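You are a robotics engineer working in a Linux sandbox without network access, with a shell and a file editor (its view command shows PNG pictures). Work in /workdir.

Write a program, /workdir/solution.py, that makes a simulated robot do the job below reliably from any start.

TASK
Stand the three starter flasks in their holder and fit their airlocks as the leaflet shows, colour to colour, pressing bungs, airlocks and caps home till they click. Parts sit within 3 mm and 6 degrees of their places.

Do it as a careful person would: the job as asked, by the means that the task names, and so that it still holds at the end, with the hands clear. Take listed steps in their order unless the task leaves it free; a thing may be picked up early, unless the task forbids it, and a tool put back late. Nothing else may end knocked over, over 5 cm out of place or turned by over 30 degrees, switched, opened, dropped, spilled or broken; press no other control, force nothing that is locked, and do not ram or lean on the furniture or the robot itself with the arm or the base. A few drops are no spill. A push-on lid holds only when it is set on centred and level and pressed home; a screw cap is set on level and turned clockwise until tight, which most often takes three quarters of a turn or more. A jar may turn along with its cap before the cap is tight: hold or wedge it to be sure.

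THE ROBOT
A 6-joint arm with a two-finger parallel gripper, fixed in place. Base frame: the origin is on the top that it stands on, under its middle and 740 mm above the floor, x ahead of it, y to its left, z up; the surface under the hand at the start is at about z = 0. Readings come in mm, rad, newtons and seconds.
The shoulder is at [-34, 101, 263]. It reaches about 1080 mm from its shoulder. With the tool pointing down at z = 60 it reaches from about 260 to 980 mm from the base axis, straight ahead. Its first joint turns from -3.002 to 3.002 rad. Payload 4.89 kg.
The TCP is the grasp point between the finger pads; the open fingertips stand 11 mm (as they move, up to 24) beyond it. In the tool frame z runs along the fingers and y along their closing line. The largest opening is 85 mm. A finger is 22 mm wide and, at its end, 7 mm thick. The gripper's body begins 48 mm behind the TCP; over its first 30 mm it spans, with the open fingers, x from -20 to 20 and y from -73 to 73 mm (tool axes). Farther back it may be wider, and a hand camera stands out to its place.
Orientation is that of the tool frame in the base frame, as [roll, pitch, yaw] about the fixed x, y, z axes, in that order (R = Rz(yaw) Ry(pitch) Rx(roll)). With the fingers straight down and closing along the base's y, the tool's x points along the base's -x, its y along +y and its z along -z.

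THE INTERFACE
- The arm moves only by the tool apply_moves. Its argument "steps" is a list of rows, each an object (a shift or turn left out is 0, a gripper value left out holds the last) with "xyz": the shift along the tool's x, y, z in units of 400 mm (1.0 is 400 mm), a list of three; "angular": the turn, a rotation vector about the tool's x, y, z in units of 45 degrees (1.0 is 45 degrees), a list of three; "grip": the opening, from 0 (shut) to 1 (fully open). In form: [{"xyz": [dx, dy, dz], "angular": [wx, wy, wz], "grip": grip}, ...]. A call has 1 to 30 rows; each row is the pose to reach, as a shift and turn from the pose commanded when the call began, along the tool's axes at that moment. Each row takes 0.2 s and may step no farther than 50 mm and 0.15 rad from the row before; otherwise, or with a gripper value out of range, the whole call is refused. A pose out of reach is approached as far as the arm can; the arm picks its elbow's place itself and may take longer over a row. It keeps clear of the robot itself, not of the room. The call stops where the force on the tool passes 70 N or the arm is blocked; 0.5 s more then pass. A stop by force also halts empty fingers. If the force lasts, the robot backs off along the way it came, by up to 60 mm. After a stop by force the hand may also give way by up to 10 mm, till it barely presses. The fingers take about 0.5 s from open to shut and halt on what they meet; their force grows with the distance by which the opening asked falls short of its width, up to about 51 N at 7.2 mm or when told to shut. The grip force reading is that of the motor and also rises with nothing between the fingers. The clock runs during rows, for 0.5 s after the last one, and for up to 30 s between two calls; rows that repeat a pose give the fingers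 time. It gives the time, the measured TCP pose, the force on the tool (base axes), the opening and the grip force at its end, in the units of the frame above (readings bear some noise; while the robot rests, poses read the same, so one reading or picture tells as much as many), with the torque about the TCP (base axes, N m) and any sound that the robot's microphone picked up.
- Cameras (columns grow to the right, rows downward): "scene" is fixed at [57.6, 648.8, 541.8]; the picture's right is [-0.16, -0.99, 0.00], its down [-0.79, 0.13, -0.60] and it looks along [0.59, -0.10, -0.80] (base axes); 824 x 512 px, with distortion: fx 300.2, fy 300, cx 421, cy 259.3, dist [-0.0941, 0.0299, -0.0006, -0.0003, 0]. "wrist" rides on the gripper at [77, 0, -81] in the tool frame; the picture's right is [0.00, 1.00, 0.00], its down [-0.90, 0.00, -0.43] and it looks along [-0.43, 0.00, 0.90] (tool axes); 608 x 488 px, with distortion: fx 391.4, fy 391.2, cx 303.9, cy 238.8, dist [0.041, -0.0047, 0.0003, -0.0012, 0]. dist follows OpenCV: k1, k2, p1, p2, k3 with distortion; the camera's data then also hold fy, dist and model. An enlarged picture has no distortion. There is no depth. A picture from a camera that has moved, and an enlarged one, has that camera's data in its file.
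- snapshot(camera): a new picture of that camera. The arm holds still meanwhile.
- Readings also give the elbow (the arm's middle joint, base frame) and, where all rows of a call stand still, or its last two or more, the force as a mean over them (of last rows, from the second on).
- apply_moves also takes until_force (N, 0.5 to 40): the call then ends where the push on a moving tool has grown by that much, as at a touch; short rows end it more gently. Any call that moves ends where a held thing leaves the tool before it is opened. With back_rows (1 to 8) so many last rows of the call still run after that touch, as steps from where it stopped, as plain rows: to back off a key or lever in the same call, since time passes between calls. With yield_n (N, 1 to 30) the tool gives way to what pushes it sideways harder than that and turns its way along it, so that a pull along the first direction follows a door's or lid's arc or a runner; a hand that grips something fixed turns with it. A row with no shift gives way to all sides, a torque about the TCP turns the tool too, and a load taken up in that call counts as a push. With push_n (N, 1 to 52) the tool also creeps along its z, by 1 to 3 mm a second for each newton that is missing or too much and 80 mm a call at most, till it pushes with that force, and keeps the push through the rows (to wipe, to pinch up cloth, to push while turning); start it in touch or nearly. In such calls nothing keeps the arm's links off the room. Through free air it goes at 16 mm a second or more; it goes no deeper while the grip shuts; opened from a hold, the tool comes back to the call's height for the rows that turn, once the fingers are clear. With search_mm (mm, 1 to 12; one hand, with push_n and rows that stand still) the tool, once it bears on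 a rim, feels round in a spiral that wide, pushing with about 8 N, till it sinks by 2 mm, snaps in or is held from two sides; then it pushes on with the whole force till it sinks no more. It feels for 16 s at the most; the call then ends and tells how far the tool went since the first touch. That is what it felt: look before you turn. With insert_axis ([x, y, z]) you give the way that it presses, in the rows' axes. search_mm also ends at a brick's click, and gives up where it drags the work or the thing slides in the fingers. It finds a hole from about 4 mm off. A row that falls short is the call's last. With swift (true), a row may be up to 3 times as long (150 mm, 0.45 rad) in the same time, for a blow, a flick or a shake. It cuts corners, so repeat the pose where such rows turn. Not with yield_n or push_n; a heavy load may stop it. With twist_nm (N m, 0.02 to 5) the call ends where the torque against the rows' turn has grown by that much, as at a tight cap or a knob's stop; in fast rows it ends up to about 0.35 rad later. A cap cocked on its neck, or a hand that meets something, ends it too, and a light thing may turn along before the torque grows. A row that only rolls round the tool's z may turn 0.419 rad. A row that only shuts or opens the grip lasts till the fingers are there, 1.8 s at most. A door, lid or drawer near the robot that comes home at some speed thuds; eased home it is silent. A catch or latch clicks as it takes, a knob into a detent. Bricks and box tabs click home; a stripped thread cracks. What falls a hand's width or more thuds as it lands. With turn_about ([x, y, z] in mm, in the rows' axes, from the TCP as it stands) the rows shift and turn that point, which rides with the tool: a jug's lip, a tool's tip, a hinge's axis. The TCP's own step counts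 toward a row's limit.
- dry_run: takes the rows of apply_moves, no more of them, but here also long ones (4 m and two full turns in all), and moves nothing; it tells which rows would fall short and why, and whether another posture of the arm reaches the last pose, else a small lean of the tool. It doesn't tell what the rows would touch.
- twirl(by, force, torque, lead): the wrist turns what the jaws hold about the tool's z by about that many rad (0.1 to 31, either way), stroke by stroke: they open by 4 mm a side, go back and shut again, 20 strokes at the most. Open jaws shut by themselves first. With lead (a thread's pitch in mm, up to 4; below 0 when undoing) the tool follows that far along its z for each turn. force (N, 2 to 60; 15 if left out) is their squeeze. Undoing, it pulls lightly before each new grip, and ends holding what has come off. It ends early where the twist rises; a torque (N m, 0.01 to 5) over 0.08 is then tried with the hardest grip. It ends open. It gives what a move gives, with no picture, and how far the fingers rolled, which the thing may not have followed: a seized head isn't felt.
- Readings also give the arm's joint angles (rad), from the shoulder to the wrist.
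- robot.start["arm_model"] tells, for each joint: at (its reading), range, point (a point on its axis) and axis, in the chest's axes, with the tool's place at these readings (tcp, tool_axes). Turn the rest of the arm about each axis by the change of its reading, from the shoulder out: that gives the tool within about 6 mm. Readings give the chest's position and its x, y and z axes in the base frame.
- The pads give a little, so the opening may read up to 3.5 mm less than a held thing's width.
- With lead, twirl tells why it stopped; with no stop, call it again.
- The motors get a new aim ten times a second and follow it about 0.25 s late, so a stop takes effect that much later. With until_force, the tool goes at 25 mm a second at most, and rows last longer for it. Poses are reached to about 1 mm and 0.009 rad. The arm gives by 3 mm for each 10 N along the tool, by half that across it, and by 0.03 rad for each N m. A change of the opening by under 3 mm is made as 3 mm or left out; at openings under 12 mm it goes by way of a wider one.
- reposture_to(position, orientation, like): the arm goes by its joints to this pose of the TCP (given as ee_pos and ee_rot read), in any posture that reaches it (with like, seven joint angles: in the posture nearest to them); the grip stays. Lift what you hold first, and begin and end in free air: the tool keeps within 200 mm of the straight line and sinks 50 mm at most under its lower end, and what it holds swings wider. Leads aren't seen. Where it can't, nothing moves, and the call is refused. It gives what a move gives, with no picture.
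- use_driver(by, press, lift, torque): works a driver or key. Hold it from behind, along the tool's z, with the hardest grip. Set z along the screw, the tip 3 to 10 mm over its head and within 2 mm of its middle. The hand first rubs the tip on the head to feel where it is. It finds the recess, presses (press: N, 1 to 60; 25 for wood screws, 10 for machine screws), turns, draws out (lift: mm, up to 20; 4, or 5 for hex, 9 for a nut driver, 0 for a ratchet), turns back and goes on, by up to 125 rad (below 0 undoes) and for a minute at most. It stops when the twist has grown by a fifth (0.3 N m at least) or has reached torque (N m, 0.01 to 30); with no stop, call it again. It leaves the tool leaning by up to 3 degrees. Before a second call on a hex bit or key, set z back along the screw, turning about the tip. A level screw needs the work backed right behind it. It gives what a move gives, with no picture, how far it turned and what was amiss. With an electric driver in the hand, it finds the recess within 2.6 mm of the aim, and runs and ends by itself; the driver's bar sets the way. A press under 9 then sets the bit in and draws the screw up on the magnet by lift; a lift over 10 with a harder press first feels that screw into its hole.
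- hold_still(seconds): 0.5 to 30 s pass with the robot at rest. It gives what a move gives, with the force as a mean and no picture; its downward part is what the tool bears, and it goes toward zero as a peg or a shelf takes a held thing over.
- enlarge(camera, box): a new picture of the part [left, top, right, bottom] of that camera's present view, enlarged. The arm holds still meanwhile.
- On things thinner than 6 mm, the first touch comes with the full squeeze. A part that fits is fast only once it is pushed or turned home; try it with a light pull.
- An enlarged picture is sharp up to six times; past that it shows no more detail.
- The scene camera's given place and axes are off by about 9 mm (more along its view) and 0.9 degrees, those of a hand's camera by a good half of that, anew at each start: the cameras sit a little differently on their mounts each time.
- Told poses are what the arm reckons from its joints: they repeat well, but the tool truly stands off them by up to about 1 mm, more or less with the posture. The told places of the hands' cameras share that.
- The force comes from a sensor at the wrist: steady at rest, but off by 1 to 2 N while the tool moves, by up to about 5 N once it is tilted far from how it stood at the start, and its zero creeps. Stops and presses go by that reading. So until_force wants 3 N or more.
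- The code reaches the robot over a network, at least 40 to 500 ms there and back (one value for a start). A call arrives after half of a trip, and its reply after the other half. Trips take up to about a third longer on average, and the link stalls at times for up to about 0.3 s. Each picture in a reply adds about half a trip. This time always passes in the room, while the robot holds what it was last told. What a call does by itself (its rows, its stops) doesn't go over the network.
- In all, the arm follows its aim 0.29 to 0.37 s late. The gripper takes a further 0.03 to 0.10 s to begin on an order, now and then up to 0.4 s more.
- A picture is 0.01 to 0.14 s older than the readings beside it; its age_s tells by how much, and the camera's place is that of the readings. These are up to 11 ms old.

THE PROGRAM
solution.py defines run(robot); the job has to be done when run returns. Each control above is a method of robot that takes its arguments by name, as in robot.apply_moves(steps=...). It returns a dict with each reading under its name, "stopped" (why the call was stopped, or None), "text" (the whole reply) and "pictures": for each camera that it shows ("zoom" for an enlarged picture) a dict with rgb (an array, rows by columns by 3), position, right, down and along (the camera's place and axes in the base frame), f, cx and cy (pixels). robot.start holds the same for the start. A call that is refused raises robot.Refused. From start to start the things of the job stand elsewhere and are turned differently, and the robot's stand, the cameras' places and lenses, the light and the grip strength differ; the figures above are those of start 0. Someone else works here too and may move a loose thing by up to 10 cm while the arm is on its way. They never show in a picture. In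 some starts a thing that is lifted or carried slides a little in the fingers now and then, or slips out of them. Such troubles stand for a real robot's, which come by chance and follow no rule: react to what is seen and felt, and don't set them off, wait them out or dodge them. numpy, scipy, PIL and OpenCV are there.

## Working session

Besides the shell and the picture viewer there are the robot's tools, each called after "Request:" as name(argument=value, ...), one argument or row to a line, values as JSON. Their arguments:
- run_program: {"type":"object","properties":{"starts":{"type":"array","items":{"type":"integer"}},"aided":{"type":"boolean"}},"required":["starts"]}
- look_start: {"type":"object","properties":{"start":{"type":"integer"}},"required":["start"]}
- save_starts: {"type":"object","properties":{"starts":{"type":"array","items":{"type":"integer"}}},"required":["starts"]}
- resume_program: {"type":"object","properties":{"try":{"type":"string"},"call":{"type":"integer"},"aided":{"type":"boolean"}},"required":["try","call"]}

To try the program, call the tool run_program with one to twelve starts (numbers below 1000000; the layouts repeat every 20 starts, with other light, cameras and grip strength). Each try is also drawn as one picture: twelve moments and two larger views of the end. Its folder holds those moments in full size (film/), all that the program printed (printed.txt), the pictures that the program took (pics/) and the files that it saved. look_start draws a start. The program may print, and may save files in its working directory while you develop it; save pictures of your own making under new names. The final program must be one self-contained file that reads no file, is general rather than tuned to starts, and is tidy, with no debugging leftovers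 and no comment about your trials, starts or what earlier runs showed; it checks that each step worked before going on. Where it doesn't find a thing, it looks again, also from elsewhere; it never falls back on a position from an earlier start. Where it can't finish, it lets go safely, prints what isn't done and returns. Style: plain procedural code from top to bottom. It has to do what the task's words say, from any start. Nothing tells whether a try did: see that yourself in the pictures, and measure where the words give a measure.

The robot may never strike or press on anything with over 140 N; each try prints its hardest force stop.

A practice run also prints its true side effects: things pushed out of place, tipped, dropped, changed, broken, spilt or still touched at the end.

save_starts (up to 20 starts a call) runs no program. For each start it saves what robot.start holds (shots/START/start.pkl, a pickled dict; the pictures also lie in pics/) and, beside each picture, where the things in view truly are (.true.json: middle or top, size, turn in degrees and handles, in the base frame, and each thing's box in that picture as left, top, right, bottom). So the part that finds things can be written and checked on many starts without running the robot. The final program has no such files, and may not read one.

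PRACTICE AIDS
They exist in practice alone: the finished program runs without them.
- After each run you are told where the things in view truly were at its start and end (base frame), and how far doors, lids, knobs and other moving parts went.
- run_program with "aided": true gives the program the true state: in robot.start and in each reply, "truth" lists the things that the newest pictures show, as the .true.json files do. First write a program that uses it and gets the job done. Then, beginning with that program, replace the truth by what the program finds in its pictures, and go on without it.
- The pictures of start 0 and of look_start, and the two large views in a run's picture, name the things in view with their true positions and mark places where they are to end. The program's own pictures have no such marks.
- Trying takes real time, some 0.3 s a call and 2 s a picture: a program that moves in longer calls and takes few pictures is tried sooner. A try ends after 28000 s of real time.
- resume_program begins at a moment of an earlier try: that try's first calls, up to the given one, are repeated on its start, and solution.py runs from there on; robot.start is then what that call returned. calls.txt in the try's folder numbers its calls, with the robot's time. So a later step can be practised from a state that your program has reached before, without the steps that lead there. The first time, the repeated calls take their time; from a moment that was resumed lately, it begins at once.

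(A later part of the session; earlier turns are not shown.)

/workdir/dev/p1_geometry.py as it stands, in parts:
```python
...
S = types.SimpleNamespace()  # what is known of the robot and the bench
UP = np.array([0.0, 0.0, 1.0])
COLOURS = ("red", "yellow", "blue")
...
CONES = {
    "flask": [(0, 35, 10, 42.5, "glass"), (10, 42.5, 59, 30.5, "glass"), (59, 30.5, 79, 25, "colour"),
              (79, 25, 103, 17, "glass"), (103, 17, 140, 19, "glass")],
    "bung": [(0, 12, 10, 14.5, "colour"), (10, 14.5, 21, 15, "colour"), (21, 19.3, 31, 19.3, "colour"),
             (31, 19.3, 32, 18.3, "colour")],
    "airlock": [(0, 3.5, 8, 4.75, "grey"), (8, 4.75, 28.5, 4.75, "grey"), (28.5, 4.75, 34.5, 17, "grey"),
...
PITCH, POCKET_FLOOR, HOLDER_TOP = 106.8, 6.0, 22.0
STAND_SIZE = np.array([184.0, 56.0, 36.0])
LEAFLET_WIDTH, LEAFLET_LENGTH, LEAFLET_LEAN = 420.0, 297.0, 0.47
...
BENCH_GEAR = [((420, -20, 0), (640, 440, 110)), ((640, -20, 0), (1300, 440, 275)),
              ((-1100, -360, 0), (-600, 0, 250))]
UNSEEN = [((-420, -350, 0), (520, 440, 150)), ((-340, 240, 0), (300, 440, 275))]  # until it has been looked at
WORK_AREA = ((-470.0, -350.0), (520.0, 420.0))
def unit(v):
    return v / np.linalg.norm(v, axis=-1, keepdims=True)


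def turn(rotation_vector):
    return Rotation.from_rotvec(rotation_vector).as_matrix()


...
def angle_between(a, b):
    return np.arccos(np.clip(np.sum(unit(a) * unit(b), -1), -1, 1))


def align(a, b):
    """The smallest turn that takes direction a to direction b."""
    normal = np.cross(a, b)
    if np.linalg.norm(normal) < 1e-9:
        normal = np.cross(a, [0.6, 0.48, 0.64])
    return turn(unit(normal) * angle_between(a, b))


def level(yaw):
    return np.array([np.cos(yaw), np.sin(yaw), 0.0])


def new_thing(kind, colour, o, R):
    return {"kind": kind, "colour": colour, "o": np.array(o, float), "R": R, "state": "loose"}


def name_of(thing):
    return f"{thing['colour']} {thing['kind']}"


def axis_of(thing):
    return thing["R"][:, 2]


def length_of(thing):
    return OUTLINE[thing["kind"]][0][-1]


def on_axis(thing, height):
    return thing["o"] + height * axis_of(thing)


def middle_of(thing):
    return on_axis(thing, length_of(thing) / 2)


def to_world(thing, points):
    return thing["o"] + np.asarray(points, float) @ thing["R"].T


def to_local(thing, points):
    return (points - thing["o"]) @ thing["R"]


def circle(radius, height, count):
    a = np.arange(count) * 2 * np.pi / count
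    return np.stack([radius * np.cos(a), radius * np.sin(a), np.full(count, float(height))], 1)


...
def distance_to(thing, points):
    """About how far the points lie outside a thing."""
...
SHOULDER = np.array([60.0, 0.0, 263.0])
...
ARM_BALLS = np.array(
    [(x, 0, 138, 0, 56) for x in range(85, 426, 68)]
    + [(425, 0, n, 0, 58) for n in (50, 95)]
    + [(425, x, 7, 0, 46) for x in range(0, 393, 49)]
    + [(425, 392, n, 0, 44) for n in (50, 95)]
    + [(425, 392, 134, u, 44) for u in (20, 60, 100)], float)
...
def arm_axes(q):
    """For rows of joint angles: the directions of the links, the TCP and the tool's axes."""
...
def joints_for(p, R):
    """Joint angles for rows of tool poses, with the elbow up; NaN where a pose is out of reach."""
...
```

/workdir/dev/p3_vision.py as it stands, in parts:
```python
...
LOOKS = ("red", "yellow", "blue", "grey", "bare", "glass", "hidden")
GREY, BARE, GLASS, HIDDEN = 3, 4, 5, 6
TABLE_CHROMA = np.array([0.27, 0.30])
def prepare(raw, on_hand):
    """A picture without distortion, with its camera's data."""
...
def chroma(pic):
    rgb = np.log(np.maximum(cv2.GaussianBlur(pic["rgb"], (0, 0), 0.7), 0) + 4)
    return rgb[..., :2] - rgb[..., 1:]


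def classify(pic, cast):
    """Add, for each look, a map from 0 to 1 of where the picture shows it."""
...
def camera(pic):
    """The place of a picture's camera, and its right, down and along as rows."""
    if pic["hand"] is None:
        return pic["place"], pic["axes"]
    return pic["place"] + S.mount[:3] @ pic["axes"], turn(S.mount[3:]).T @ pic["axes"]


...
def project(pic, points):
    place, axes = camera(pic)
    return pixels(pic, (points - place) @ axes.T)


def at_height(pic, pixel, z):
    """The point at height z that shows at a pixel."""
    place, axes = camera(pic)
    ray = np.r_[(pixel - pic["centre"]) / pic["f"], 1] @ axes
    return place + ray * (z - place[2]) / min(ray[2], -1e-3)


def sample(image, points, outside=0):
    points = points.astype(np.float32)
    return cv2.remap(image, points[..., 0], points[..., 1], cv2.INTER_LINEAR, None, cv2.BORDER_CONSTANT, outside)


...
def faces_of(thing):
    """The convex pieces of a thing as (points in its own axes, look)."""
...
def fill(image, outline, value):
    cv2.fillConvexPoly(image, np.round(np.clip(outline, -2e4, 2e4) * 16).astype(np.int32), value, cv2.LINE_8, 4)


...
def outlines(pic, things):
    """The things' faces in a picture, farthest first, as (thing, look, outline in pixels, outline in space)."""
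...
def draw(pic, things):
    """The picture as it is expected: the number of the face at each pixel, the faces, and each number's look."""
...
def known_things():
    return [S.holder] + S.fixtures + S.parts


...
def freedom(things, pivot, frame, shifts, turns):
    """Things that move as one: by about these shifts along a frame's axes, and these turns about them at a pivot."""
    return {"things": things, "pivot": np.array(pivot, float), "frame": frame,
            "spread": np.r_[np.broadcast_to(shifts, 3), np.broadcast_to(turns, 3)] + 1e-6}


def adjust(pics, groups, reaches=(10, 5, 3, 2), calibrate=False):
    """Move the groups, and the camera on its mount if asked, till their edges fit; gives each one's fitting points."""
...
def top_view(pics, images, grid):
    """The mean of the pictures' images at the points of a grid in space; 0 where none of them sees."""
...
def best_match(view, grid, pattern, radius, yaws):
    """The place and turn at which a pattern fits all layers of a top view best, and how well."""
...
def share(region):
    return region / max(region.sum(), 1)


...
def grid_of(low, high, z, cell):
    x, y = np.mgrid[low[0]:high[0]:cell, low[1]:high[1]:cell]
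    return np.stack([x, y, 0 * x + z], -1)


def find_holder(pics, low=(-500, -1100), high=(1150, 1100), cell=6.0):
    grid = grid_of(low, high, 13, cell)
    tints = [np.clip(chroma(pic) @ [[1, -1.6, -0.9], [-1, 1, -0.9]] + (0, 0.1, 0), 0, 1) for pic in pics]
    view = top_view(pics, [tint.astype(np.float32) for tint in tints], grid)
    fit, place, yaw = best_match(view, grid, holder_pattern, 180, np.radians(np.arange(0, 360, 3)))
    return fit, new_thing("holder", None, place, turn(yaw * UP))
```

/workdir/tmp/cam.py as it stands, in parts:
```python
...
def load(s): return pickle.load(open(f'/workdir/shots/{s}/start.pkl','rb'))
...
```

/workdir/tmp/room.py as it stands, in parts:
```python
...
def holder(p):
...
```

Request:
run_program(
  starts=[0,4,13,18],
  aided=true,
)

```text
start 0: the program ran to its end; ended at 23 s after 19 calls; force stops 0; side effects: none; picture: runs/030_start0/film.png
truly, at the start (base frame, mm): red taped flask middle [358.0, 443.0, 70.0], turned -66.0 degrees; white airlock bell middle [355.0, 734.0, 21.0], turned -94.0 degrees; yellow taped flask middle [48.0, 235.0, 70.0], turned -85.0 degrees; white airlock bell middle [190.0, 725.0, 21.0], turned 113.0 degrees; blue taped flask middle [355.0, 239.0, 70.0], turned -109.0 degrees; white airlock bell middle [253.0, 834.0, 21.0], turned 175.0 degrees; red bung middle [307.0, 884.0, 16.0], turned -151.0 degrees; red banded airlock middle [29.0, 585.0, 17.0], turned -156.0 degrees; red dust cap middle [117.0, 711.0, 6.0], turned 88.0 degrees; yellow bung middle [126.0, 875.0, 16.0], turned -176.0 degrees; yellow banded airlock middle [68.0, 434.0, 17.0], turned -171.0 degrees; yellow dust cap middle [182.0, 780.0, 6.0], turned -75.0 degrees; blue bung middle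 [91.0, 615.0, 16.0], turned -131.0 degrees; blue banded airlock middle [197.0, 612.0, 25.0], turned -57.0 degrees; blue dust cap middle [193.0, 852.0, 6.0], turned 75.0 degrees
truly, at the end (base frame, mm): red taped flask middle [358.0, 443.0, 70.0], turned -66.0 degrees; white airlock bell middle [355.0, 734.0, 21.0], turned -94.0 degrees; yellow taped flask middle [48.0, 235.0, 70.0], turned -85.0 degrees; white airlock bell middle [190.0, 725.0, 21.0], turned 113.0 degrees; blue taped flask middle [355.0, 239.0, 70.0], turned -109.0 degrees; white airlock bell middle [253.0, 834.0, 21.0], turned 175.0 degrees; red bung middle [307.0, 884.0, 16.0], turned -151.0 degrees; red banded airlock middle [29.0, 585.0, 17.0], turned -156.0 degrees; red dust cap middle [117.0, 711.0, 6.0], turned 88.0 degrees; yellow bung middle [126.0, 875.0, 16.0], turned -176.0 degrees; yellow banded airlock middle [68.0, 434.0, 17.0], turned -171.0 degrees; yellow dust cap middle [182.0, 780.0, 6.0], turned -75.0 degrees; blue bung middle [91.0, 615.0, 16.0], turned -131.0 degrees; blue banded airlock middle [197.0, 612.0, 25.0], turned -57.0 degrees; blue dust cap middle [193.0, 852.0, 6.0], turned 75.0 degrees; airlock leaflet middle [-128.0, 454.0, 133.0], turned 93.0 degrees
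0.47569475 [184. 478.   0.] [2.22044605e-16 1.00000000e+00 0.00000000e+00]
4.3 [  16. -162.  380.] [ 0.3 -0.5  0.9] [ 0.0022 -0.0056 -0.0002] 2.435186679
6.2 [-192. -169.  375.] [ 0.3 -0.5 -0.1] [ 0.0032 -0.001   0.0002] 2.470408819
8.4 [ 17.  63. 374.] [-0.3 -0.1  0.2] [-0.0013 -0.0025 -0.0008] 2.503594679
10.3 [-140.  125.  358.] [ 0.1 -0.3  0.7] [ 0.0048 -0.0039 -0.0019] 2.539183769
13.0 [254. 158. 374.] [-0.5 -0.3 -0.5] [-0.004  -0.0006  0.0004] 2.570770699
15.1 [215. -74. 366.] [ 0.5 -0.2 -0.3] [ 0.0007  0.0067 -0.0014] 2.610062069
17.4 [ -7. -39. 239.] [ 0.1 -1.2  0.3] [0.0035 0.0005 0.0015] 2.639680779
20.1 [-66.  10. 233.] [-0.4 -0.3  0.2] [-0.0048 -0.0046 -0.0009] 2.671716489
22.6 [-76. -74. 218.] [ 0.2 -0.3 -0. ] [0.0032 0.0002 0.0025] 2.703513939

start 4: the program ran to its end; ended at 27 s after 19 calls; force stops 0; side effects: none; picture: runs/030_start4/film.png
truly, at the start (base frame, mm): red taped flask middle [1006.0, -309.0, 70.0], turned -111.0 degrees; white airlock bell middle [372.0, -313.0, 21.0], turned -36.0 degrees; yellow taped flask middle [838.0, -378.0, 70.0], turned -21.0 degrees; white airlock bell middle [405.0, -500.0, 21.0], turned 10.0 degrees; blue taped flask middle [1009.0, -155.0, 70.0], turned -78.0 degrees; white airlock bell middle [573.0, -280.0, 21.0], turned -109.0 degrees; red bung middle [526.0, -82.0, 16.0], turned 104.0 degrees; red banded airlock middle [471.0, -206.0, 17.0], turned 95.0 degrees; red dust cap middle [479.0, -286.0, 6.0], turned 59.0 degrees; yellow bung middle [733.0, -380.0, 16.0], turned -132.0 degrees; yellow banded airlock middle [659.0, -248.0, 25.0], turned -127.0 degrees; yellow dust cap middle [635.0, -88.0, 6.0], turned 29.0 degrees; blue bung middle [724.0, -70.0, 16.0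], turned -85.0 degrees; blue banded airlock middle [448.0, -367.0, 17.0], turned -107.0 degrees; blue dust cap middle [391.0, -573.0, 6.0], turned 86.0 degrees; grain hopper middle [215.0, -322.0, 50.0], turned -90.0 degrees
truly, at the end (base frame, mm): red taped flask middle [1006.0, -309.0, 70.0], turned -111.0 degrees; white airlock bell middle [372.0, -313.0, 21.0], turned -36.0 degrees; yellow taped flask middle [838.0, -378.0, 70.0], turned -21.0 degrees; white airlock bell middle [405.0, -500.0, 21.0], turned 10.0 degrees; blue taped flask middle [1009.0, -155.0, 70.0], turned -78.0 degrees; white airlock bell middle [573.0, -280.0, 21.0], turned -109.0 degrees; red bung middle [526.0, -82.0, 16.0], turned 104.0 degrees; red banded airlock middle [471.0, -206.0, 17.0], turned 95.0 degrees; red dust cap middle [479.0, -286.0, 6.0], turned 59.0 degrees; yellow bung middle [733.0, -380.0, 16.0], turned -132.0 degrees; yellow banded airlock middle [659.0, -248.0, 25.0], turned -127.0 degrees; yellow dust cap middle [635.0, -88.0, 6.0], turned 29.0 degrees; blue bung middle [724.0, -70.0, 16.0], turned -85.0 degrees; blue banded airlock middle [448.0, -367.0, 17.0], turned -107.0 degrees; blue dust cap middle [391.0, -573.0, 6.0], turned 86.0 degrees; airlock stand middle [455.0, -422.0, 18.0], turned -180.0 degrees
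0.33199406 [ 766. -272.    0.] [-1.0000000e+00  1.2246468e-16  0.0000000e+00]
5.4 [304. 172. 378.] [ 0.3 -0.6  0.1] [0.0011 0.0003 0.0035] 2.40571996
7.9 [ 79.  91. 375.] [ 0.1  0.4 -0.2] [ 0.0006  0.004  -0.002 ] 2.43687454
10.8 [  42. -162.  380.] [ 0.2 -0.6 -0. ] [-0.      0.0042 -0.0022] 2.47082499
13.4 [ 277. -161.  378.] [ 0.2 -1.2 -0.3] [0.0008 0.001  0.0011] 2.49891949
16.9 [-111. -152.  357.] [-0.1 -0.6 -0.4] [ 0.0023 -0.0009 -0.0001] 2.53052709
19.9 [-89.  94. 329.] [ 0.2  1.3 -0.4] [-0.0027 -0.0011 -0.0018] 2.56053815
22.4 [  8. -30. 240.] [ 0.2 -0.2 -0.2] [ 0.0018  0.0002 -0.0008] 2.59005672
24.5 [ 73.  76. 218.] [ 0.4 -0.6  0.4] [ 0.0052 -0.0001  0.0021] 2.62053527
26.9 [102. -25. 218.] [-0.  -0.6 -0.1] [ 0.0014 -0.0029  0.0003] 2.65111076

start 13: the program ran to its end; ended at 25 s after 18 calls; force stops 0; side effects: none; picture: runs/030_start13/film.png
truly, at the start (base frame, mm): red taped flask middle [454.0, -373.0, 70.0], turned 126.0 degrees; white airlock bell middle [853.0, -164.0, 21.0], turned 16.0 degrees; yellow taped flask middle [347.0, -58.0, 70.0], turned 53.0 degrees; white airlock bell middle [583.0, -59.0, 21.0], turned -167.0 degrees; blue taped flask middle [249.0, -245.0, 70.0], turned -23.0 degrees; white airlock bell middle [861.0, -274.0, 21.0], turned 100.0 degrees; red bung middle [680.0, -389.0, 16.0], turned 139.0 degrees; red banded airlock middle [658.0, -45.0, 17.0], turned -41.0 degrees; red dust cap middle [663.0, -299.0, 6.0], turned -72.0 degrees; yellow bung middle [824.0, -409.0, 16.0], turned 103.0 degrees; yellow banded airlock middle [691.0, -133.0, 17.0], turned 74.0 degrees; yellow dust cap middle [779.0, -340.0, 6.0], turned 35.0 degrees; blue bung middle [728.0, -211.0, 16.0], turned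 -170.0 degrees; blue banded airlock middle [806.0, -90.0, 17.0], turned 172.0 degrees; blue dust cap middle [841.0, 59.0, 6.0], turned -59.0 degrees; airlock leaflet middle [487.0, 129.0, 133.0], turned -4.0 degrees
truly, at the end (base frame, mm): red taped flask middle [454.0, -373.0, 70.0], turned 126.0 degrees; white airlock bell middle [853.0, -164.0, 21.0], turned 16.0 degrees; yellow taped flask middle [347.0, -58.0, 70.0], turned 53.0 degrees; white airlock bell middle [583.0, -59.0, 21.0], turned -167.0 degrees; blue taped flask middle [249.0, -245.0, 70.0], turned -23.0 degrees; white airlock bell middle [861.0, -274.0, 21.0], turned 100.0 degrees; red bung middle [680.0, -389.0, 16.0], turned 139.0 degrees; red banded airlock middle [658.0, -45.0, 17.0], turned -41.0 degrees; red dust cap middle [663.0, -299.0, 6.0], turned -72.0 degrees; yellow bung middle [824.0, -409.0, 16.0], turned 103.0 degrees; yellow banded airlock middle [691.0, -133.0, 17.0], turned 74.0 degrees; yellow dust cap middle [779.0, -340.0, 6.0], turned 35.0 degrees; blue bung middle [728.0, -211.0, 16.0], turned -170.0 degrees; blue banded airlock middle [806.0, -90.0, 17.0], turned 172.0 degrees; blue dust cap middle [841.0, 59.0, 6.0], turned -59.0 degrees; airlock leaflet middle [487.0, 129.0, 133.0], turned -4.0 degrees
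0.6156918 [ 496. -188.    0.] [ 0.99862953 -0.05233596  0.        ]
4.7 [-204.  261.  375.] [-0.1 -0.2 -0. ] [ 0.005  -0.0023 -0.0052] 2.146480329
6.9 [ 27. 181. 376.] [-0.1 -0.6 -0.4] [ 0.0031  0.0043 -0.0034] 2.172539699
9.6 [249. 246. 375.] [ 0.2 -0.2 -0.1] [-0.0012  0.0031  0.    ] 2.203763799
11.8 [216.  40. 329.] [-1.1 -0.6 -0.1] [ 0.0007 -0.0018  0.0011] 2.246844299
13.6 [ 68. -15. 357.] [-0.3 -0.3 -0.1] [-0.0032 -0.0038 -0.0028] 2.279413519
trouble the arm was stopped on its way (stopped in row 5: the arm was blocked (upper arm on something outside); the commanded pose is now the measured one)
18.1 [  7.  31. 240.] [ 0.2 -0.1  0.1] [-0.0023  0.0067 -0.0017] 2.325631789
20.9 [ 57.  91. 217.] [0.1 0.2 0.2] [ 0.0005 -0.     -0.002 ] 2.358968099
24.6 [-15. 105. 217.] [-0.1 -0.4 -0.2] [ 0.0004 -0.0002  0.0021] 2.409568389

start 18: the program ran to its end; ended at 23 s after 19 calls; force stops 0; side effects: none; picture: runs/030_start18/film.png
truly, at the start (base frame, mm): red taped flask middle [298.0, 501.0, 70.0], turned -26.0 degrees; white airlock bell middle [148.0, 751.0, 21.0], turned -94.0 degrees; yellow taped flask middle [-9.0, 361.0, 70.0], turned 6.0 degrees; white airlock bell middle [184.0, 855.0, 21.0], turned -180.0 degrees; blue taped flask middle [134.0, 172.0, 70.0], turned 64.0 degrees; white airlock bell middle [-24.0, 537.0, 21.0], turned -44.0 degrees; red bung middle [46.0, 877.0, 16.0], turned -12.0 degrees; red banded airlock middle [-164.0, 730.0, 17.0], turned 119.0 degrees; red dust cap middle [273.0, 667.0, 6.0], turned 1.0 degrees; yellow bung middle [200.0, 797.0, 16.0], turned -7.0 degrees; yellow banded airlock middle [-35.0, 832.0, 55.0], turned 95.0 degrees; yellow dust cap middle [-11.0, 606.0, 6.0], turned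 -39.0 degrees; blue bung middle [19.0, 474.0, 16.0], turned 95.0 degrees; blue banded airlock middle [363.0, 725.0, 17.0], turned 17.0 degrees; blue dust cap middle [276.0, 823.0, 6.0], turned -136.0 degrees; airlock leaflet middle [-186.0, 449.0, 133.0], turned 88.0 degrees
truly, at the end (base frame, mm): red taped flask middle [298.0, 501.0, 70.0], turned -26.0 degrees; white airlock bell middle [148.0, 751.0, 21.0], turned -94.0 degrees; yellow taped flask middle [-9.0, 361.0, 70.0], turned 6.0 degrees; white airlock bell middle [184.0, 855.0, 21.0], turned -180.0 degrees; blue taped flask middle [134.0, 172.0, 70.0], turned 64.0 degrees; white airlock bell middle [-24.0, 537.0, 21.0], turned -44.0 degrees; red bung middle [46.0, 877.0, 16.0], turned -12.0 degrees; red banded airlock middle [-164.0, 730.0, 17.0], turned 119.0 degrees; red dust cap middle [273.0, 667.0, 6.0], turned 1.0 degrees; yellow bung middle [200.0, 797.0, 16.0], turned -7.0 degrees; yellow banded airlock middle [-35.0, 832.0, 55.0], turned 95.0 degrees; yellow dust cap middle [-11.0, 606.0, 6.0], turned -39.0 degrees; blue bung middle [19.0, 474.0, 16.0], turned 95.0 degrees; blue banded airlock middle [363.0, 725.0, 17.0], turned 17.0 degrees; blue dust cap middle [276.0, 823.0, 6.0], turned -136.0 degrees; airlock leaflet middle [-186.0, 449.0, 133.0], turned 88.0 degrees
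0.716733 [136. 490.   0.] [0.05233596 0.99862953 0.        ]
4.8 [ 18. 107. 380.] [-0.1  0.1  0.3] [-0.0017 -0.0017 -0.0011] 2.528699329
7.0 [  21. -157.  380.] [ 0.4 -0.3 -0.1] [-0.0021 -0.0005 -0.0016] 2.558386209
8.9 [-146. -170.  367.] [-0.   0.2  0.2] [ 0.0061 -0.0001  0.0011] 2.590827799
11.1 [-167.   97.  356.] [-0.4 -0.3  0.1] [-0.0003 -0.0021  0.0009] 2.621145599
14.0 [258. 156. 374.] [-0.1 -0.1 -0.2] [-0.007  -0.0023  0.0021] 2.652106969
16.5 [ 261. -129.  378.] [ 0.5  0.2 -0.2] [-0.0043  0.0018  0.0024] 2.681840129
19.1 [ 19. -44. 237.] [-0.3  0.3 -0.2] [-0.0013 -0.0004 -0.001 ] 2.711482619
21.2 [-56. -90. 218.] [-0.5  0.5  0.5] [0.0042 0.0003 0.0036] 2.742843859
23.2 [-30.  47. 236.] [-0.1  0.2  0.7] [ 0.0048 -0.0012 -0.0037] 2.779019449
```

```bash
cd /workdir; ls runs | tail -5
```

```text
029_start8
030_start0
030_start13
030_start18
030_start4
```

```bash
cd /workdir; cat runs/030_start13/calls.txt | cut -c1-250; ls runs/030_start13/film; python3 - <<'EOF'
import sys,pickle
for f in ('p1_geometry','p2_motion','p3_vision','survey0'): exec(compile(open(f'dev/{f}.py').read(),f,'exec'))
np.set_printoptions(precision=2,suppress=True,linewidth=200)
for l in pickle.load(open('runs/030_start13/log.pkl','rb')):
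    q=joints_for(l[2],l[3]); links,_,_=arm_axes(q[None]); b=SHOULDER+ARM_BALLS[:,:4]@links[0]
    print(l[0],l[2],q,(b[:,1]+ARM_BALLS[:,4]).max())
EOF
```

```text
1 2.8 s apply_moves
2 4.7 s apply_moves
3 4.8 s snapshot
4 6.9 s apply_moves
5 7.1 s snapshot
6 9.6 s apply_moves
7 9.8 s snapshot
8 11.8 s apply_moves
9 11.9 s snapshot
10 13.6 s apply_moves
11 13.8 s snapshot
12 16.4 s apply_moves
13 18.1 s apply_moves
14 18.2 s snapshot
15 20.9 s apply_moves
16 21.1 s snapshot
17 24.6 s apply_moves
18 24.8 s snapshot
00_0s.png
01_0s.png
02_7s.png
03_7s.png
04_12s.png
05_12s.png
06_18s.png
07_18s.png
08_25s.png
09_25s.png
10_25s.png
11_25s.png
scene [350.6 163.  353.1] [ 0.1  -0.45  2.15  1.7   1.57  0.1 ] 207.09857770352025
start [350.6 163.  353.1] [ 0.1  -0.45  2.15  1.7   1.57  0.1 ] 207.09857770352025
survey [306.3  82.8 375.2] [ 0.01 -0.41  2.04  1.32  1.8  -0.46] 193.56929832769563
survey [532.4  -8.2 376.4] [-0.13  0.01  1.76  1.69  1.91 -1.15] 192.75469790909435
survey [758.   44.8 375.1] [-0.03  0.38  1.4   2.04  1.86 -2.15] 193.056542792744
survey [ 714.3 -158.9  329.5] [-0.22  0.39  1.67  2.45  2.21 -1.84] 183.4195153255393
survey [ 562.9 -206.5  357. ] [-0.4   0.12  1.81  2.06  2.13 -2.04] 179.1370087366171
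holder [ 504.2 -157.4  240. ] [-0.48  0.09  2.07  2.17  1.86 -1.52] 175.21391303858093
holder [ 557.3 -100.4  217.4] [-0.22  0.27  1.97  2.17  2.1  -2.37] 185.75020371543513
holder [486.6 -82.1 217. ] [-0.21  0.1   2.21  2.31  2.11 -0.67] 189.11631139693407
```

View /workdir/runs/030_start13/film.png

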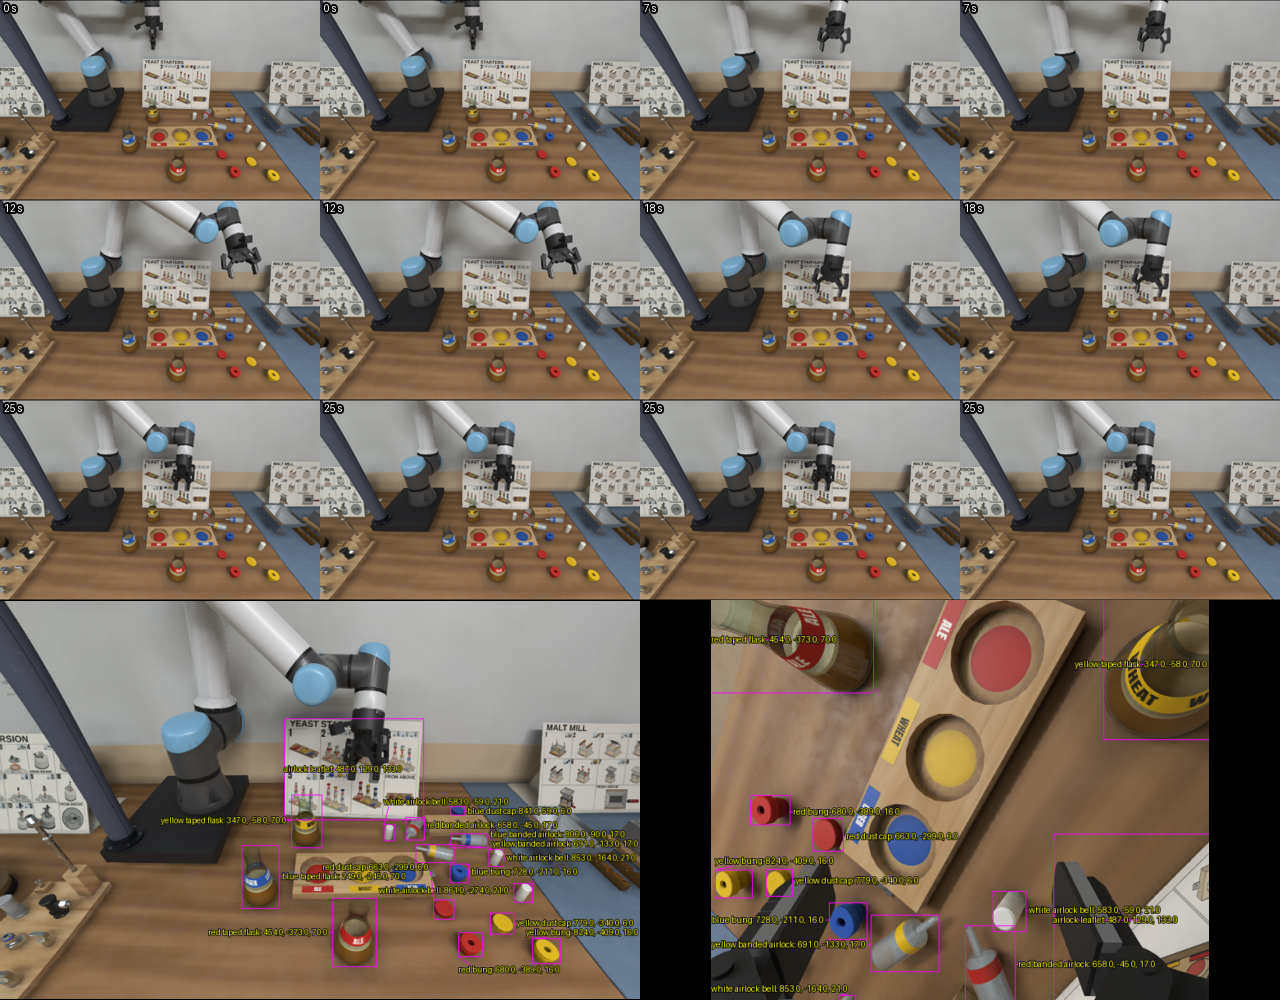

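```bash
cd /workdir; cat >> dev/p3_vision.py <<'EOF'


def stand_pattern(x, y):
    hole = np.hypot(x - 60 * np.clip(np.round(x / 60), -1, 1), y)
    body, around = (abs(x) < 90) & (abs(y) < 26), (abs(x) < 105) & (abs(y) < 41)
    return [share((hole > 8) & (hole < 14)) - share(hole < 4.5), share(body) - share(around & ~body)]


def leaflet_pattern(x, y):
    sheet = (abs(x) < LEAFLET_WIDTH / 2) & (y > 0) & (y < 45)
    before = (abs(x) < LEAFLET_WIDTH / 2) & (y < 0) & (y > -25)
    beside = (abs(abs(x) - LEAFLET_WIDTH / 2 - 20) < 20) & (y > 0) & (y < 45)
    return [share(sheet) - 0.7 * share(before) - 0.3 * share(beside)]


def find_fixtures(pics):
    """Find the leaflet and the airlock stand, which the hand has to keep clear of."""
    yaw = np.arctan2(S.holder["R"][1, 0], S.holder["R"][0, 0])
    searches = [("leaflet", 3, 5.0, [pic["maps"][..., GREY] for pic in pics], leaflet_pattern, 260, range(-30, 31, 2)),
                ("stand", STAND_SIZE[2], 2.5, [np.dstack([np.log(pic["light"] + 10)] * 2) for pic in pics],
                 stand_pattern, 115, range(-90, 90, 3))]
    S.fixtures = []
    for kind, z, cell, images, pattern, radius, turns in searches:
        grid = to_world(S.holder, grid_of(*WORK_AREA, z, cell))
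        fit, place, angle = best_match(top_view(pics, images, grid), grid, pattern, radius, np.radians(turns))
        if fit > 0.2:
            S.fixtures.append(new_thing(kind, None, place, turn((yaw + angle) * UP)))
            if kind == "leaflet":
                adjust(pics, [on_table(S.fixtures[-1])], (14, 8, 4))


def on_table(thing, shift=12):
    return freedom([thing], thing["o"], np.eye(3), (shift, shift, 0), (0, 0, 0.1 * (thing["kind"] not in CONES)))


def at_rest(thing):
    """The ways in which a loose part may stand off its present pose."""
    axis = axis_of(thing)
    if abs(axis[2]) > 0.995:
        return on_table(thing)
    along = unit(axis * (1, 1, 0))
    tipped = thing["kind"] == "airlock" and not thing.get("flat")
    return freedom([thing], middle_of(thing), np.stack([along, np.cross(UP, along), UP], 1),
                   (12, 12, 6 * tipped), (0, 0.25 * tipped, 0.25))


def backdrop(pic, thing):
    """For each look: where a picture speaks for or against a thing, where else it shows the look, and what is open."""
    numbers, faces, looks = draw(pic, [other for other in known_things() if other is not thing])
    covering = np.array([False] + [face[0]["kind"] in CONES for face in faces] + [True])[numbers]
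    layers = {}
    for look in {look for _, look in faces_of(thing) if look < BARE}:
        taken = cv2.dilate((covering | (looks[numbers] == look) | (looks[numbers] == GLASS)).astype(np.uint8),
                           np.ones((3, 3))) > 0
        shown = pic["maps"][..., look]
        layers[look] = np.dstack([np.where(taken, 0, shown), np.where(covering, 0, 1 - shown)]).astype(np.float32)
    return layers


def match(pic, layers, thing, search):
    """How like a thing the picture is at the best shift within a search range, how much of it shows, and that shift."""
    faces = outlines(pic, [thing])
    if not faces:
        return 0, 0, np.zeros(2)
    every = np.vstack([face[2] for face in faces])
    low, high = np.floor(every.min(0)) - 10, np.ceil(every.max(0)) + 10
    if max(high - low) > 700:
        return 0, 0, np.zeros(2)
    expected = np.full((high - low).astype(int)[::-1], BARE, np.uint8)
    for _, look, outline, _ in faces:
        fill(expected, outline - low, look)
    move = np.array([[1, 0, search - low[0]], [0, 1, search - low[1]]], float)
    fits, amounts = [], []
    for look, layer in layers.items():
        region = (expected == look).astype(np.uint8)
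        rim = (cv2.dilate(region, np.ones((9, 9))) > cv2.dilate(region, np.ones((3, 3)))) & (expected != GLASS)
        patch = cv2.warpAffine(layer, move, tuple((high - low).astype(int) + 2 * search), flags=cv2.INTER_NEAREST)
        pro, contra, stray = (cv2.matchTemplate(patch[..., i], share(part).astype(np.float32), cv2.TM_CCORR)
                              for i, part in ((0, region), (1, region), (0, rim)))
        amounts.append(pro + contra)
        fits.append((pro - contra) / np.maximum(pro + contra, 0.4) - stray)
    fit = np.mean(fits, 0)
    at = np.unravel_index(fit.argmax(), fit.shape)
    return fit[at], np.mean(amounts, 0)[at], np.array(at[::-1]) - search


def hole_mismatch(pic, thing):
    """1 where a bung's top shows no hole or a cap's top shows one, else 0."""
    top = length_of(thing)
    if thing["kind"] not in ("bung", "cap") or angle_between(camera(pic)[0] - thing["o"], axis_of(thing)) > 0.9:
        return 0
    inner, outer = (sample(pic["light"], project(pic, to_world(thing, circle(r, top - 1, 12)))[None]) for r in (2.5, 12))
    return float((np.percentile(inner, 30) < 0.72 * np.median(outer)) != (thing["kind"] == "bung"))


def likeness(pics, thing, backdrops=None):
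    """How like a thing at its pose the pictures are, from -1 to 1, and how many full views of it they amount to."""
    total, amount = 0, 0
    for pic, layers in zip(pics, backdrops or [backdrop(pic, thing) for pic in pics]):
        fit, shown, _ = match(pic, layers, thing, 2)
        total, amount = total + shown * (fit - 0.5 * hole_mismatch(pic, thing)), amount + shown
    return total / max(amount, 0.3), amount


def resting_poses(kind, place, fallen):
    """The ways in which a part may rest near a place: (its axis, the height of its lower end's middle)."""
    grounds = [0, POCKET_FLOOR + 2, HOLDER_TOP] if distance_to(S.holder, place * (1, 1, 0)) < 25 else [0]
    rises, height = {"flask": (-0.18, 43.6), "bung": (0.33, 11.3), "airlock": (0, 17), "bell": (0, 10.75), "cap": (0, 20.5)}[kind]
    lying = [(np.cos(rises) * level(yaw) + np.sin(rises) * UP, height) for yaw in np.arange(24) * np.pi / 12]
    if kind == "airlock":
        poses = lying + [(-UP, 94)] * fallen
        if any(thing["kind"] == "stand" and distance_to(thing, place) < 25 for thing in S.fixtures):
            poses.append((UP, 8))
    else:
        poses = [(UP, 0)] + (lying + [(-UP, 32)] * (kind == "bung")) * fallen
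    return [(axis, z + ground) for axis, z in poses for ground in (grounds if fallen or kind == "airlock" else [0])]


def find_part(pics, thing, near=None, fallen=False):
    """Look for a part in the pictures, everywhere or near a place; True if it was found, and then it has its pose."""
    kind = thing["kind"]
    mark = {"flask": 69, "bung": 24, "airlock": 42, "bell": 24, "cap": 8}[kind]  # the height of its coloured middle
    look = GREY if kind == "bell" else LOOKS.index(thing["colour"])
    backdrops = [backdrop(pic, thing) for pic in pics]
    guesses = []
    for pic, layers in zip(pics, backdrops):
        blobs = cv2.morphologyEx((layers[look][..., 0] > 0.5).astype(np.uint8), cv2.MORPH_OPEN, np.ones((2, 2)))
        _, _, stats, centres = cv2.connectedComponentsWithStats(cv2.dilate(blobs, np.ones((3, 3))))
        for (_, _, width, height, area), centre in zip(stats[1:], centres[1:]):
            place = at_height(pic, centre, mark if kind == "flask" else 20)
            scale = pic["f"][0] / np.linalg.norm(place - camera(pic)[0])
            bench = to_local(S.holder, place)[:2]
            if not 120 < area / scale ** 2 < 15000 or np.any(bench < WORK_AREA[0]) or np.any(bench > WORK_AREA[1]):
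                continue
            if near is not None and np.linalg.norm((place - near)[:2]) > 190:
                continue
            found = []
            for axis, z in resting_poses(kind, place, fallen):
                guess = dict(thing, R=align(UP, axis), flat=False)
                guess["o"] = at_height(pic, centre, z + mark * axis[2]) - mark * axis
                search = int(max(width, height) / 2 + (20 if kind == "flask" else 4) * scale)
                fit, _, shift = match(pic, layers, guess, min(search, 90))
                guess["o"] = at_height(pic, centre + shift, z + mark * axis[2]) - mark * axis
                found.append((fit - 0.5 * hole_mismatch(pic, guess), guess))
            guesses += [g for g in sorted(found, key=lambda g: -g[0])[:3] if g[0] > 0.05]
    guesses = [guess for _, guess in sorted(guesses, key=lambda g: -g[0])[:24]]
    guesses.sort(key=lambda guess: -weigh(*likeness(pics, guess, backdrops)))
    best, before = (0.25, None), dict(thing)
    for guess in guesses[:3]:
        thing.update(guess)
        adjust(pics, [at_rest(thing)], (8, 4, 2))
        best = max(best, (weigh(*likeness(pics, thing, backdrops)), dict(thing)), key=lambda b: b[0])
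    thing.update(best[1] or before)
    if best[1] is not None:
        thing["state"] = "loose"
        level_out(pics, thing)
    return best[1] is not None


def weigh(fit, amount):
    return fit * amount / (amount + 0.3)


def level_out(pics, thing):
    """An airlock that all but lies flat on the table does lie flat."""
    if thing["kind"] == "airlock" and abs(axis_of(thing)[2]) < 0.1 and on_axis(thing, 64)[2] < 19.5:
        middle, axis = on_axis(thing, 64), unit(axis_of(thing) * (1, 1, 0))
        thing.update(o=np.r_[middle[:2], 17] - 64 * axis, R=align(UP, axis), flat=True)
        adjust(pics, [at_rest(thing)], (3, 2))
EOF
python3 - <<'EOF'
s=open('/workdir/dev/p3_vision.py').read()
s=s.replace("    return [S.holder] + S.fixtures + S.parts\n","    return [S.holder] + S.fixtures + [part for part in S.parts if part[\"state\"] != \"lost\"]\n")
open('/workdir/dev/p3_vision.py','w').write(s)
EOF
cat > tmp/lib.py <<'EOF'
import sys,time,pickle,os
os.chdir('/workdir')
for f in ('p1_geometry','p2_motion','p3_vision'): exec(compile(open(f'dev/{f}.py').read(),f'dev/{f}.py','exec'))
np.set_printoptions(precision=2,suppress=True,linewidth=200)
def reset():
    S.held=S.grasp=None; S.clicked=False; S.opening=85.
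    S.fixtures, S.parts, S.faces, S.keep_out = [], [], {}, BENCH_GEAR + UNSEEN
    S.mount, S.mount_slack, S.cast = np.zeros(6), 7.0, np.zeros(2)
    S.random = np.random.default_rng(0)
PAL=np.array([(0,0,255),(0,255,255),(255,80,0),(255,255,255),(0,120,0),(200,0,200),(0,255,0)],np.uint8)
def overlay(pic,things=None,k=1):
    numbers,faces,looks=draw(pic,known_things() if things is None else things)
    L=cv2.resize(looks[numbers].astype(np.uint8),None,fx=k,fy=k,interpolation=0)
    im=cv2.resize(np.clip(pic['rgb'][:,:,::-1],0,255).astype(np.uint8),None,fx=k,fy=k,interpolation=cv2.INTER_CUBIC)
    e=(cv2.morphologyEx(L,cv2.MORPH_GRADIENT,np.ones((2,2)))>0)
    im[e]=(0,255,0)
    return im
def maps_im(pic):
    return np.clip(pic['maps'][...,:4]@PAL[:4].astype(np.float32)+0.25*pic['rgb'][:,:,::-1],0,255).astype(np.uint8)
def mont(ims,n,path='tmp/a.png',size=None):
    ims=[cv2.resize(i,size) if size else i for i in ims]
    while len(ims)%n: ims.append(np.zeros_like(ims[0]))
    cv2.imwrite(path,np.vstack([np.hstack(ims[i:i+n]) for i in range(0,len(ims),n)]))
NAMES={'flask':'taped flask','bung':'bung','airlock':'banded airlock','bell':'bell','cap':'dust cap'}
def true_of(part,T):
    c=[t for t in T if NAMES[part['kind']] in t['name'] and (part['kind']=='bell' or part['colour'] in t['name'])]
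    return min(c,key=lambda t:np.linalg.norm(t['centre']-middle_of(part))) if c else None
EOF
cat > tmp/t2.py <<'EOF'
exec(open('/workdir/tmp/lib.py').read())
for run in sys.argv[1:]:
    reset(); L=pickle.load(open(f'runs/{run}/log.pkl','rb')); pics=[]; T=[]; t0=time.time()
    for tag,raw,S.p,S.R,S.width,tr in L:
        pics.append(prepare(raw,tag!='scene')); T+=tr or []
    fit,S.holder=find_holder(pics[:1]); pics=pics[2:]
    grid=to_world(S.holder,grid_of((-380,-300),(400,180),0,10.))
    ch=np.median(top_view(pics,[chroma(p) for p in pics],grid).reshape(-1,2),0)
    S.cast=ch-TABLE_CHROMA
    for p in pics: classify(p,S.cast)
    o=S.holder['o']
    fit,S.holder=find_holder(pics,o[:2]-260,o[:2]+260,4.)
    n=adjust(pics,[on_table(S.holder)],(14,10,6,3,2),True); S.mount_slack=2
    print(run,'table',ch,fit,n,S.holder['o'],np.degrees(np.arctan2(S.holder['R'][1,0],S.holder['R'][0,0])),S.mount[:3],np.degrees(S.mount[3:]),time.time()-t0)
    find_fixtures(pics)
    for f in S.fixtures: print(f['kind'],to_local(S.holder,f['o']),f['o'],np.degrees(np.arctan2(f['R'][1,0],f['R'][0,0])),[(t['centre'],t['yaw']) for t in T if 'airlock '+f['kind'] in t['name']][:1])
    S.parts=[dict(new_thing(k,c,(0,0,0),np.eye(3)),state='lost') for k in ('flask','bung','cap','airlock','bell') for c in COLOURS]
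    for part in S.parts:
        t=time.time(); ok=find_part(pics,part); part['t']=time.time()-t
    n=adjust(pics,[on_table(S.holder)]+[at_rest(p) for p in S.parts if p['state']!='lost'],(4,3,2),True)
    print(S.holder['o'],S.mount[:3],np.degrees(S.mount[3:]),time.time()-t0)
    for part,k in zip(S.parts,n[1:]):
        t=true_of(part,T); a=axis_of(part)
        print(name_of(part).ljust(15),part['state'],np.array(likeness(pics,part)),k,'err',middle_of(part)-t['centre'] if t else None,'%.1fs'%part['t'],*((np.degrees([np.arctan2(a[1],a[0]),np.arccos(a[2])]),t['yaw'],t['tilt'],part.get('flat')) if part['kind']=='airlock' else ()))
mont([overlay(p) for p in pics],3); mont([maps_im(p) for p in pics],3,'tmp/b.png')
EOF
python3 tmp/t2.py 030_start0 030_start4 030_start13 030_start18
```

```text
030_start0 table [0.25 0.28] 0.5423601 [1847] [194.07 489.25   0.  ] 89.93646757103016 [ -2.27  -1.49 -11.62] [-0.51  0.51  0.03] 3.5502657890319824
leaflet [-28.12 226.32   0.  ] [-32.28 461.39   0.  ] 93.41803793010689 [([-128.0, 454.0, 133.0], 93.0)]
stand [-415.  -322.5    0. ] [516.11  73.9    0.  ] 92.93646757103018 [([28.0, 795.0, 18.0], 90.0)]
[193.7  489.36   0.  ] [ -0.9   -2.17 -11.94] [-0.54  0.37  0.18] 20.24321937561035
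red flask       loose [0.36 4.55] 175 err [ 2.27 -0.21  0.  ] 0.7s
yellow flask    loose [0.59 2.  ] 92 err [-1.17 -3.34  0.  ] 0.5s
blue flask      lost [-1.  1.] 58 err [-355. -239.    0.] 0.5s
red bung        loose [0.74 1.23] 170 err [ 2.38 -0.93  0.  ] 0.4s
yellow bung     loose [0.83 3.65] 250 err [ 2.36  0.02 -0.  ] 0.5s
blue bung       loose [0.57 5.45] 246 err [ 0.81 -0.34 -0.  ] 0.6s
red cap         loose [0.78 5.8 ] 207 err [ 1.23 -0.5  -0.  ] 0.5s
yellow cap      loose [0.73 5.23] 148 err [1.37 0.54 0.  ] 0.5s
blue cap        loose [0.4  4.87] 340 err [ 1.33 -0.04 -0.  ] 0.4s
red airlock     loose [0.7  3.62] 564 err [ 0.61  0.28 -0.  ] 2.9s [111.14  90.  ] -156.0 90 True
yellow airlock  loose [0.7  5.67] 163 err [ 0.2  -0.16 -0.  ] 3.1s [93.64 90.  ] -171.0 90 True
blue airlock    lost [-1.  1.] 82 err [-197. -612.   22.] 2.7s [0. 0.] -57.0 92 False
red bell        loose [0.57 4.82] 58 err [ 2.19 -0.23  0.  ] 0.7s
030_start4 table [0.14 0.24] 0.4848166 [1464] [ 759.49 -254.73    0.  ] 179.8688298541156 [ 3.68  4.27 -3.13] [ 0.5  -0.45 -0.2 ] 2.9277942180633545
leaflet [ 87.68 237.66   0.  ] [ 671.27 -492.19    0.  ] 179.65258453251846 [([672.0, -591.0, 133.0], 180.0)]
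stand [-307.5 -330.    -0. ] [1067.75   74.56    0.  ] 176.8688298541156 [([455.0, -422.0, 18.0], -180.0)]
[ 759.64 -255.15   -0.  ] [ 3.72  3.59 -2.99] [ 0.47 -0.46 -0.23] 18.37987494468689
red flask       loose [0.3  4.17] 168 err [1.22 2.27 0.  ] 0.6s
yellow flask    loose [0.54 6.25] 251 err [-0.06  1.16  0.  ] 0.8s
blue flask      lost [0. 0.] 84 err [-1009.   155.     0.] 0.1s
red bung        loose [0.87 2.  ] 314 err [-0.75  1.37 -0.  ] 0.4s
yellow bung     loose [0.92 5.51] 131 err [-0.92  1.98 -0.  ] 0.5s
blue bung       lost [0. 0.] 133 err [-724.   70.    0.] 0.3s
red cap         loose [0.77 3.25] 665 err [-0.2   1.88 -0.  ] 0.4s
yellow cap      lost [0. 0.] 52 err [-635.   88.    0.] 0.4s
blue cap        lost [0. 0.] 23 err [-391.  573.    0.] 0.2s
red airlock     loose [0.6  1.84] 27 err [-0.08  1.33  0.  ] 1.2s [-168.37   90.  ] 95.0 90 True
030_start13 table [0.22 0.26] 0.51111823 [1579] [ 489.89 -191.83    0.  ] -0.11725430569097181 [ 6.35 -2.27 -7.74] [-0.28  0.16  0.31] 2.6154515743255615
leaflet [ -9.6  225.81  -0.  ] [480.75  34.     0.  ] -3.6210634589992536 [([487.0, 129.0, 133.0], -4.0)]
stand [-345. -300.   -0.] [ 144.28 -491.13    0.  ] -69.11725430569096 [([795.0, -28.0, 18.0], 0.0)]
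[ 489.95 -192.49    0.  ] [ 6.38 -2.88 -8.2 ] [-0.27  0.12  0.31] 15.686407089233398
red flask       lost [0. 0.] 200 err [-454.  373.    0.] 0.5s
yellow flask    loose [0.62 4.74] 175 err [-1.16  0.51  0.  ] 0.5s
blue flask      lost [0. 0.] 108 err [-249.  245.    0.] 0.5s
red bung        loose [0.8  3.85] 227 err [-0.71  1.57 -0.  ] 0.3s
yellow bung     loose [0.77 2.85] 91 err [-1.05  0.84 -0.  ] 0.3s
blue bung       lost [0. 0.] 37 err [-728.  211.    0.] 0.4s
red cap         loose [0.45 5.94] 456 err [-0.23  1.27 -0.  ] 0.4s
yellow cap      loose [0.57 2.53] 437 err [ 0.4  1.1 -0. ] 0.3s
blue cap        loose [0.39 1.08] 188 err [ 0.21 -0.25  0.  ] 0.3s
red airlock     loose [0.65 4.36] 38 err [-0.43  0.76  0.  ] 2.8s [53.99 90.  ] -41.0 90 True
yellow airlock  loose [0.52 4.51] 13 err [-0.31  0.32  0.  ] 2.0s [-18.29  90.  ] 74.0 90 True
030_start18 table [0.28 0.27] 0.6267687 [1782] [143.73 488.75  -0.  ] 90.03058645449212 [-0.26  2.37 -7.76] [-0.35  0.16 -0.13] 2.8543038368225098
leaflet [-43.03 232.99  -0.  ] [-89.23 445.6    0.  ] 87.63932028148741 [([-186.0, 449.0, 133.0], 88.0)]
stand [ 467.5 -335.    -0. ] [478.48 956.43   0.  ] 111.03058645449214 [([-7.0, 744.0, 18.0], 85.0)]
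[142.81 489.09  -0.  ] [ 0.76  2.26 -8.8 ] [-0.22  0.08 -0.03] 14.332175254821777
red flask       loose [0.32 6.76] 234 err [ 1.46 -0.38 -0.  ] 0.6s
yellow flask    loose [0.6 3.4] 145 err [-1.4  -1.88  0.  ] 0.6s
blue flask      lost [-1.  1.] 140 err [-134. -172.    0.] 0.4s
red bung        loose [0.89 3.33] 103 err [-0.07 -1.5  -0.  ] 0.4s
yellow bung     loose [0.84 2.41] 266 err [-0.5 -1.8  0. ] 0.4s
blue bung       loose [0.68 5.13] 199 err [-0.04 -0.68 -0.  ] 0.5s
red cap         loose [0.5  5.56] 218 err [ 0.04 -1.    0.  ] 0.4s
yellow cap      loose [0.9  4.91] 88 err [-0.59 -1.47 -0.  ] 0.4s
blue cap        loose [0.49 2.  ] 199 err [-0.51 -1.43 -0.  ] 0.3s
red airlock     loose [0.78 2.75] 205 err [-0.36 -0.25 -0.  ] 1.9s [27.37 90.  ] 119.0 90 True
yellow airlock  lost [-1.  1.] 109 err [  35. -832.   -8.] 1.1s [0. 0.] 95.0 4 None
blue airlock    loose [0.35 2.77] 51 err [-2.37 -1.58  0.  ] 1.5s [110.43  90.  ] 17.0 90 True
red bell        loose [0.81 3.18] 49 err [ 0.19 -1.35 -0.  ] 0.6s
```

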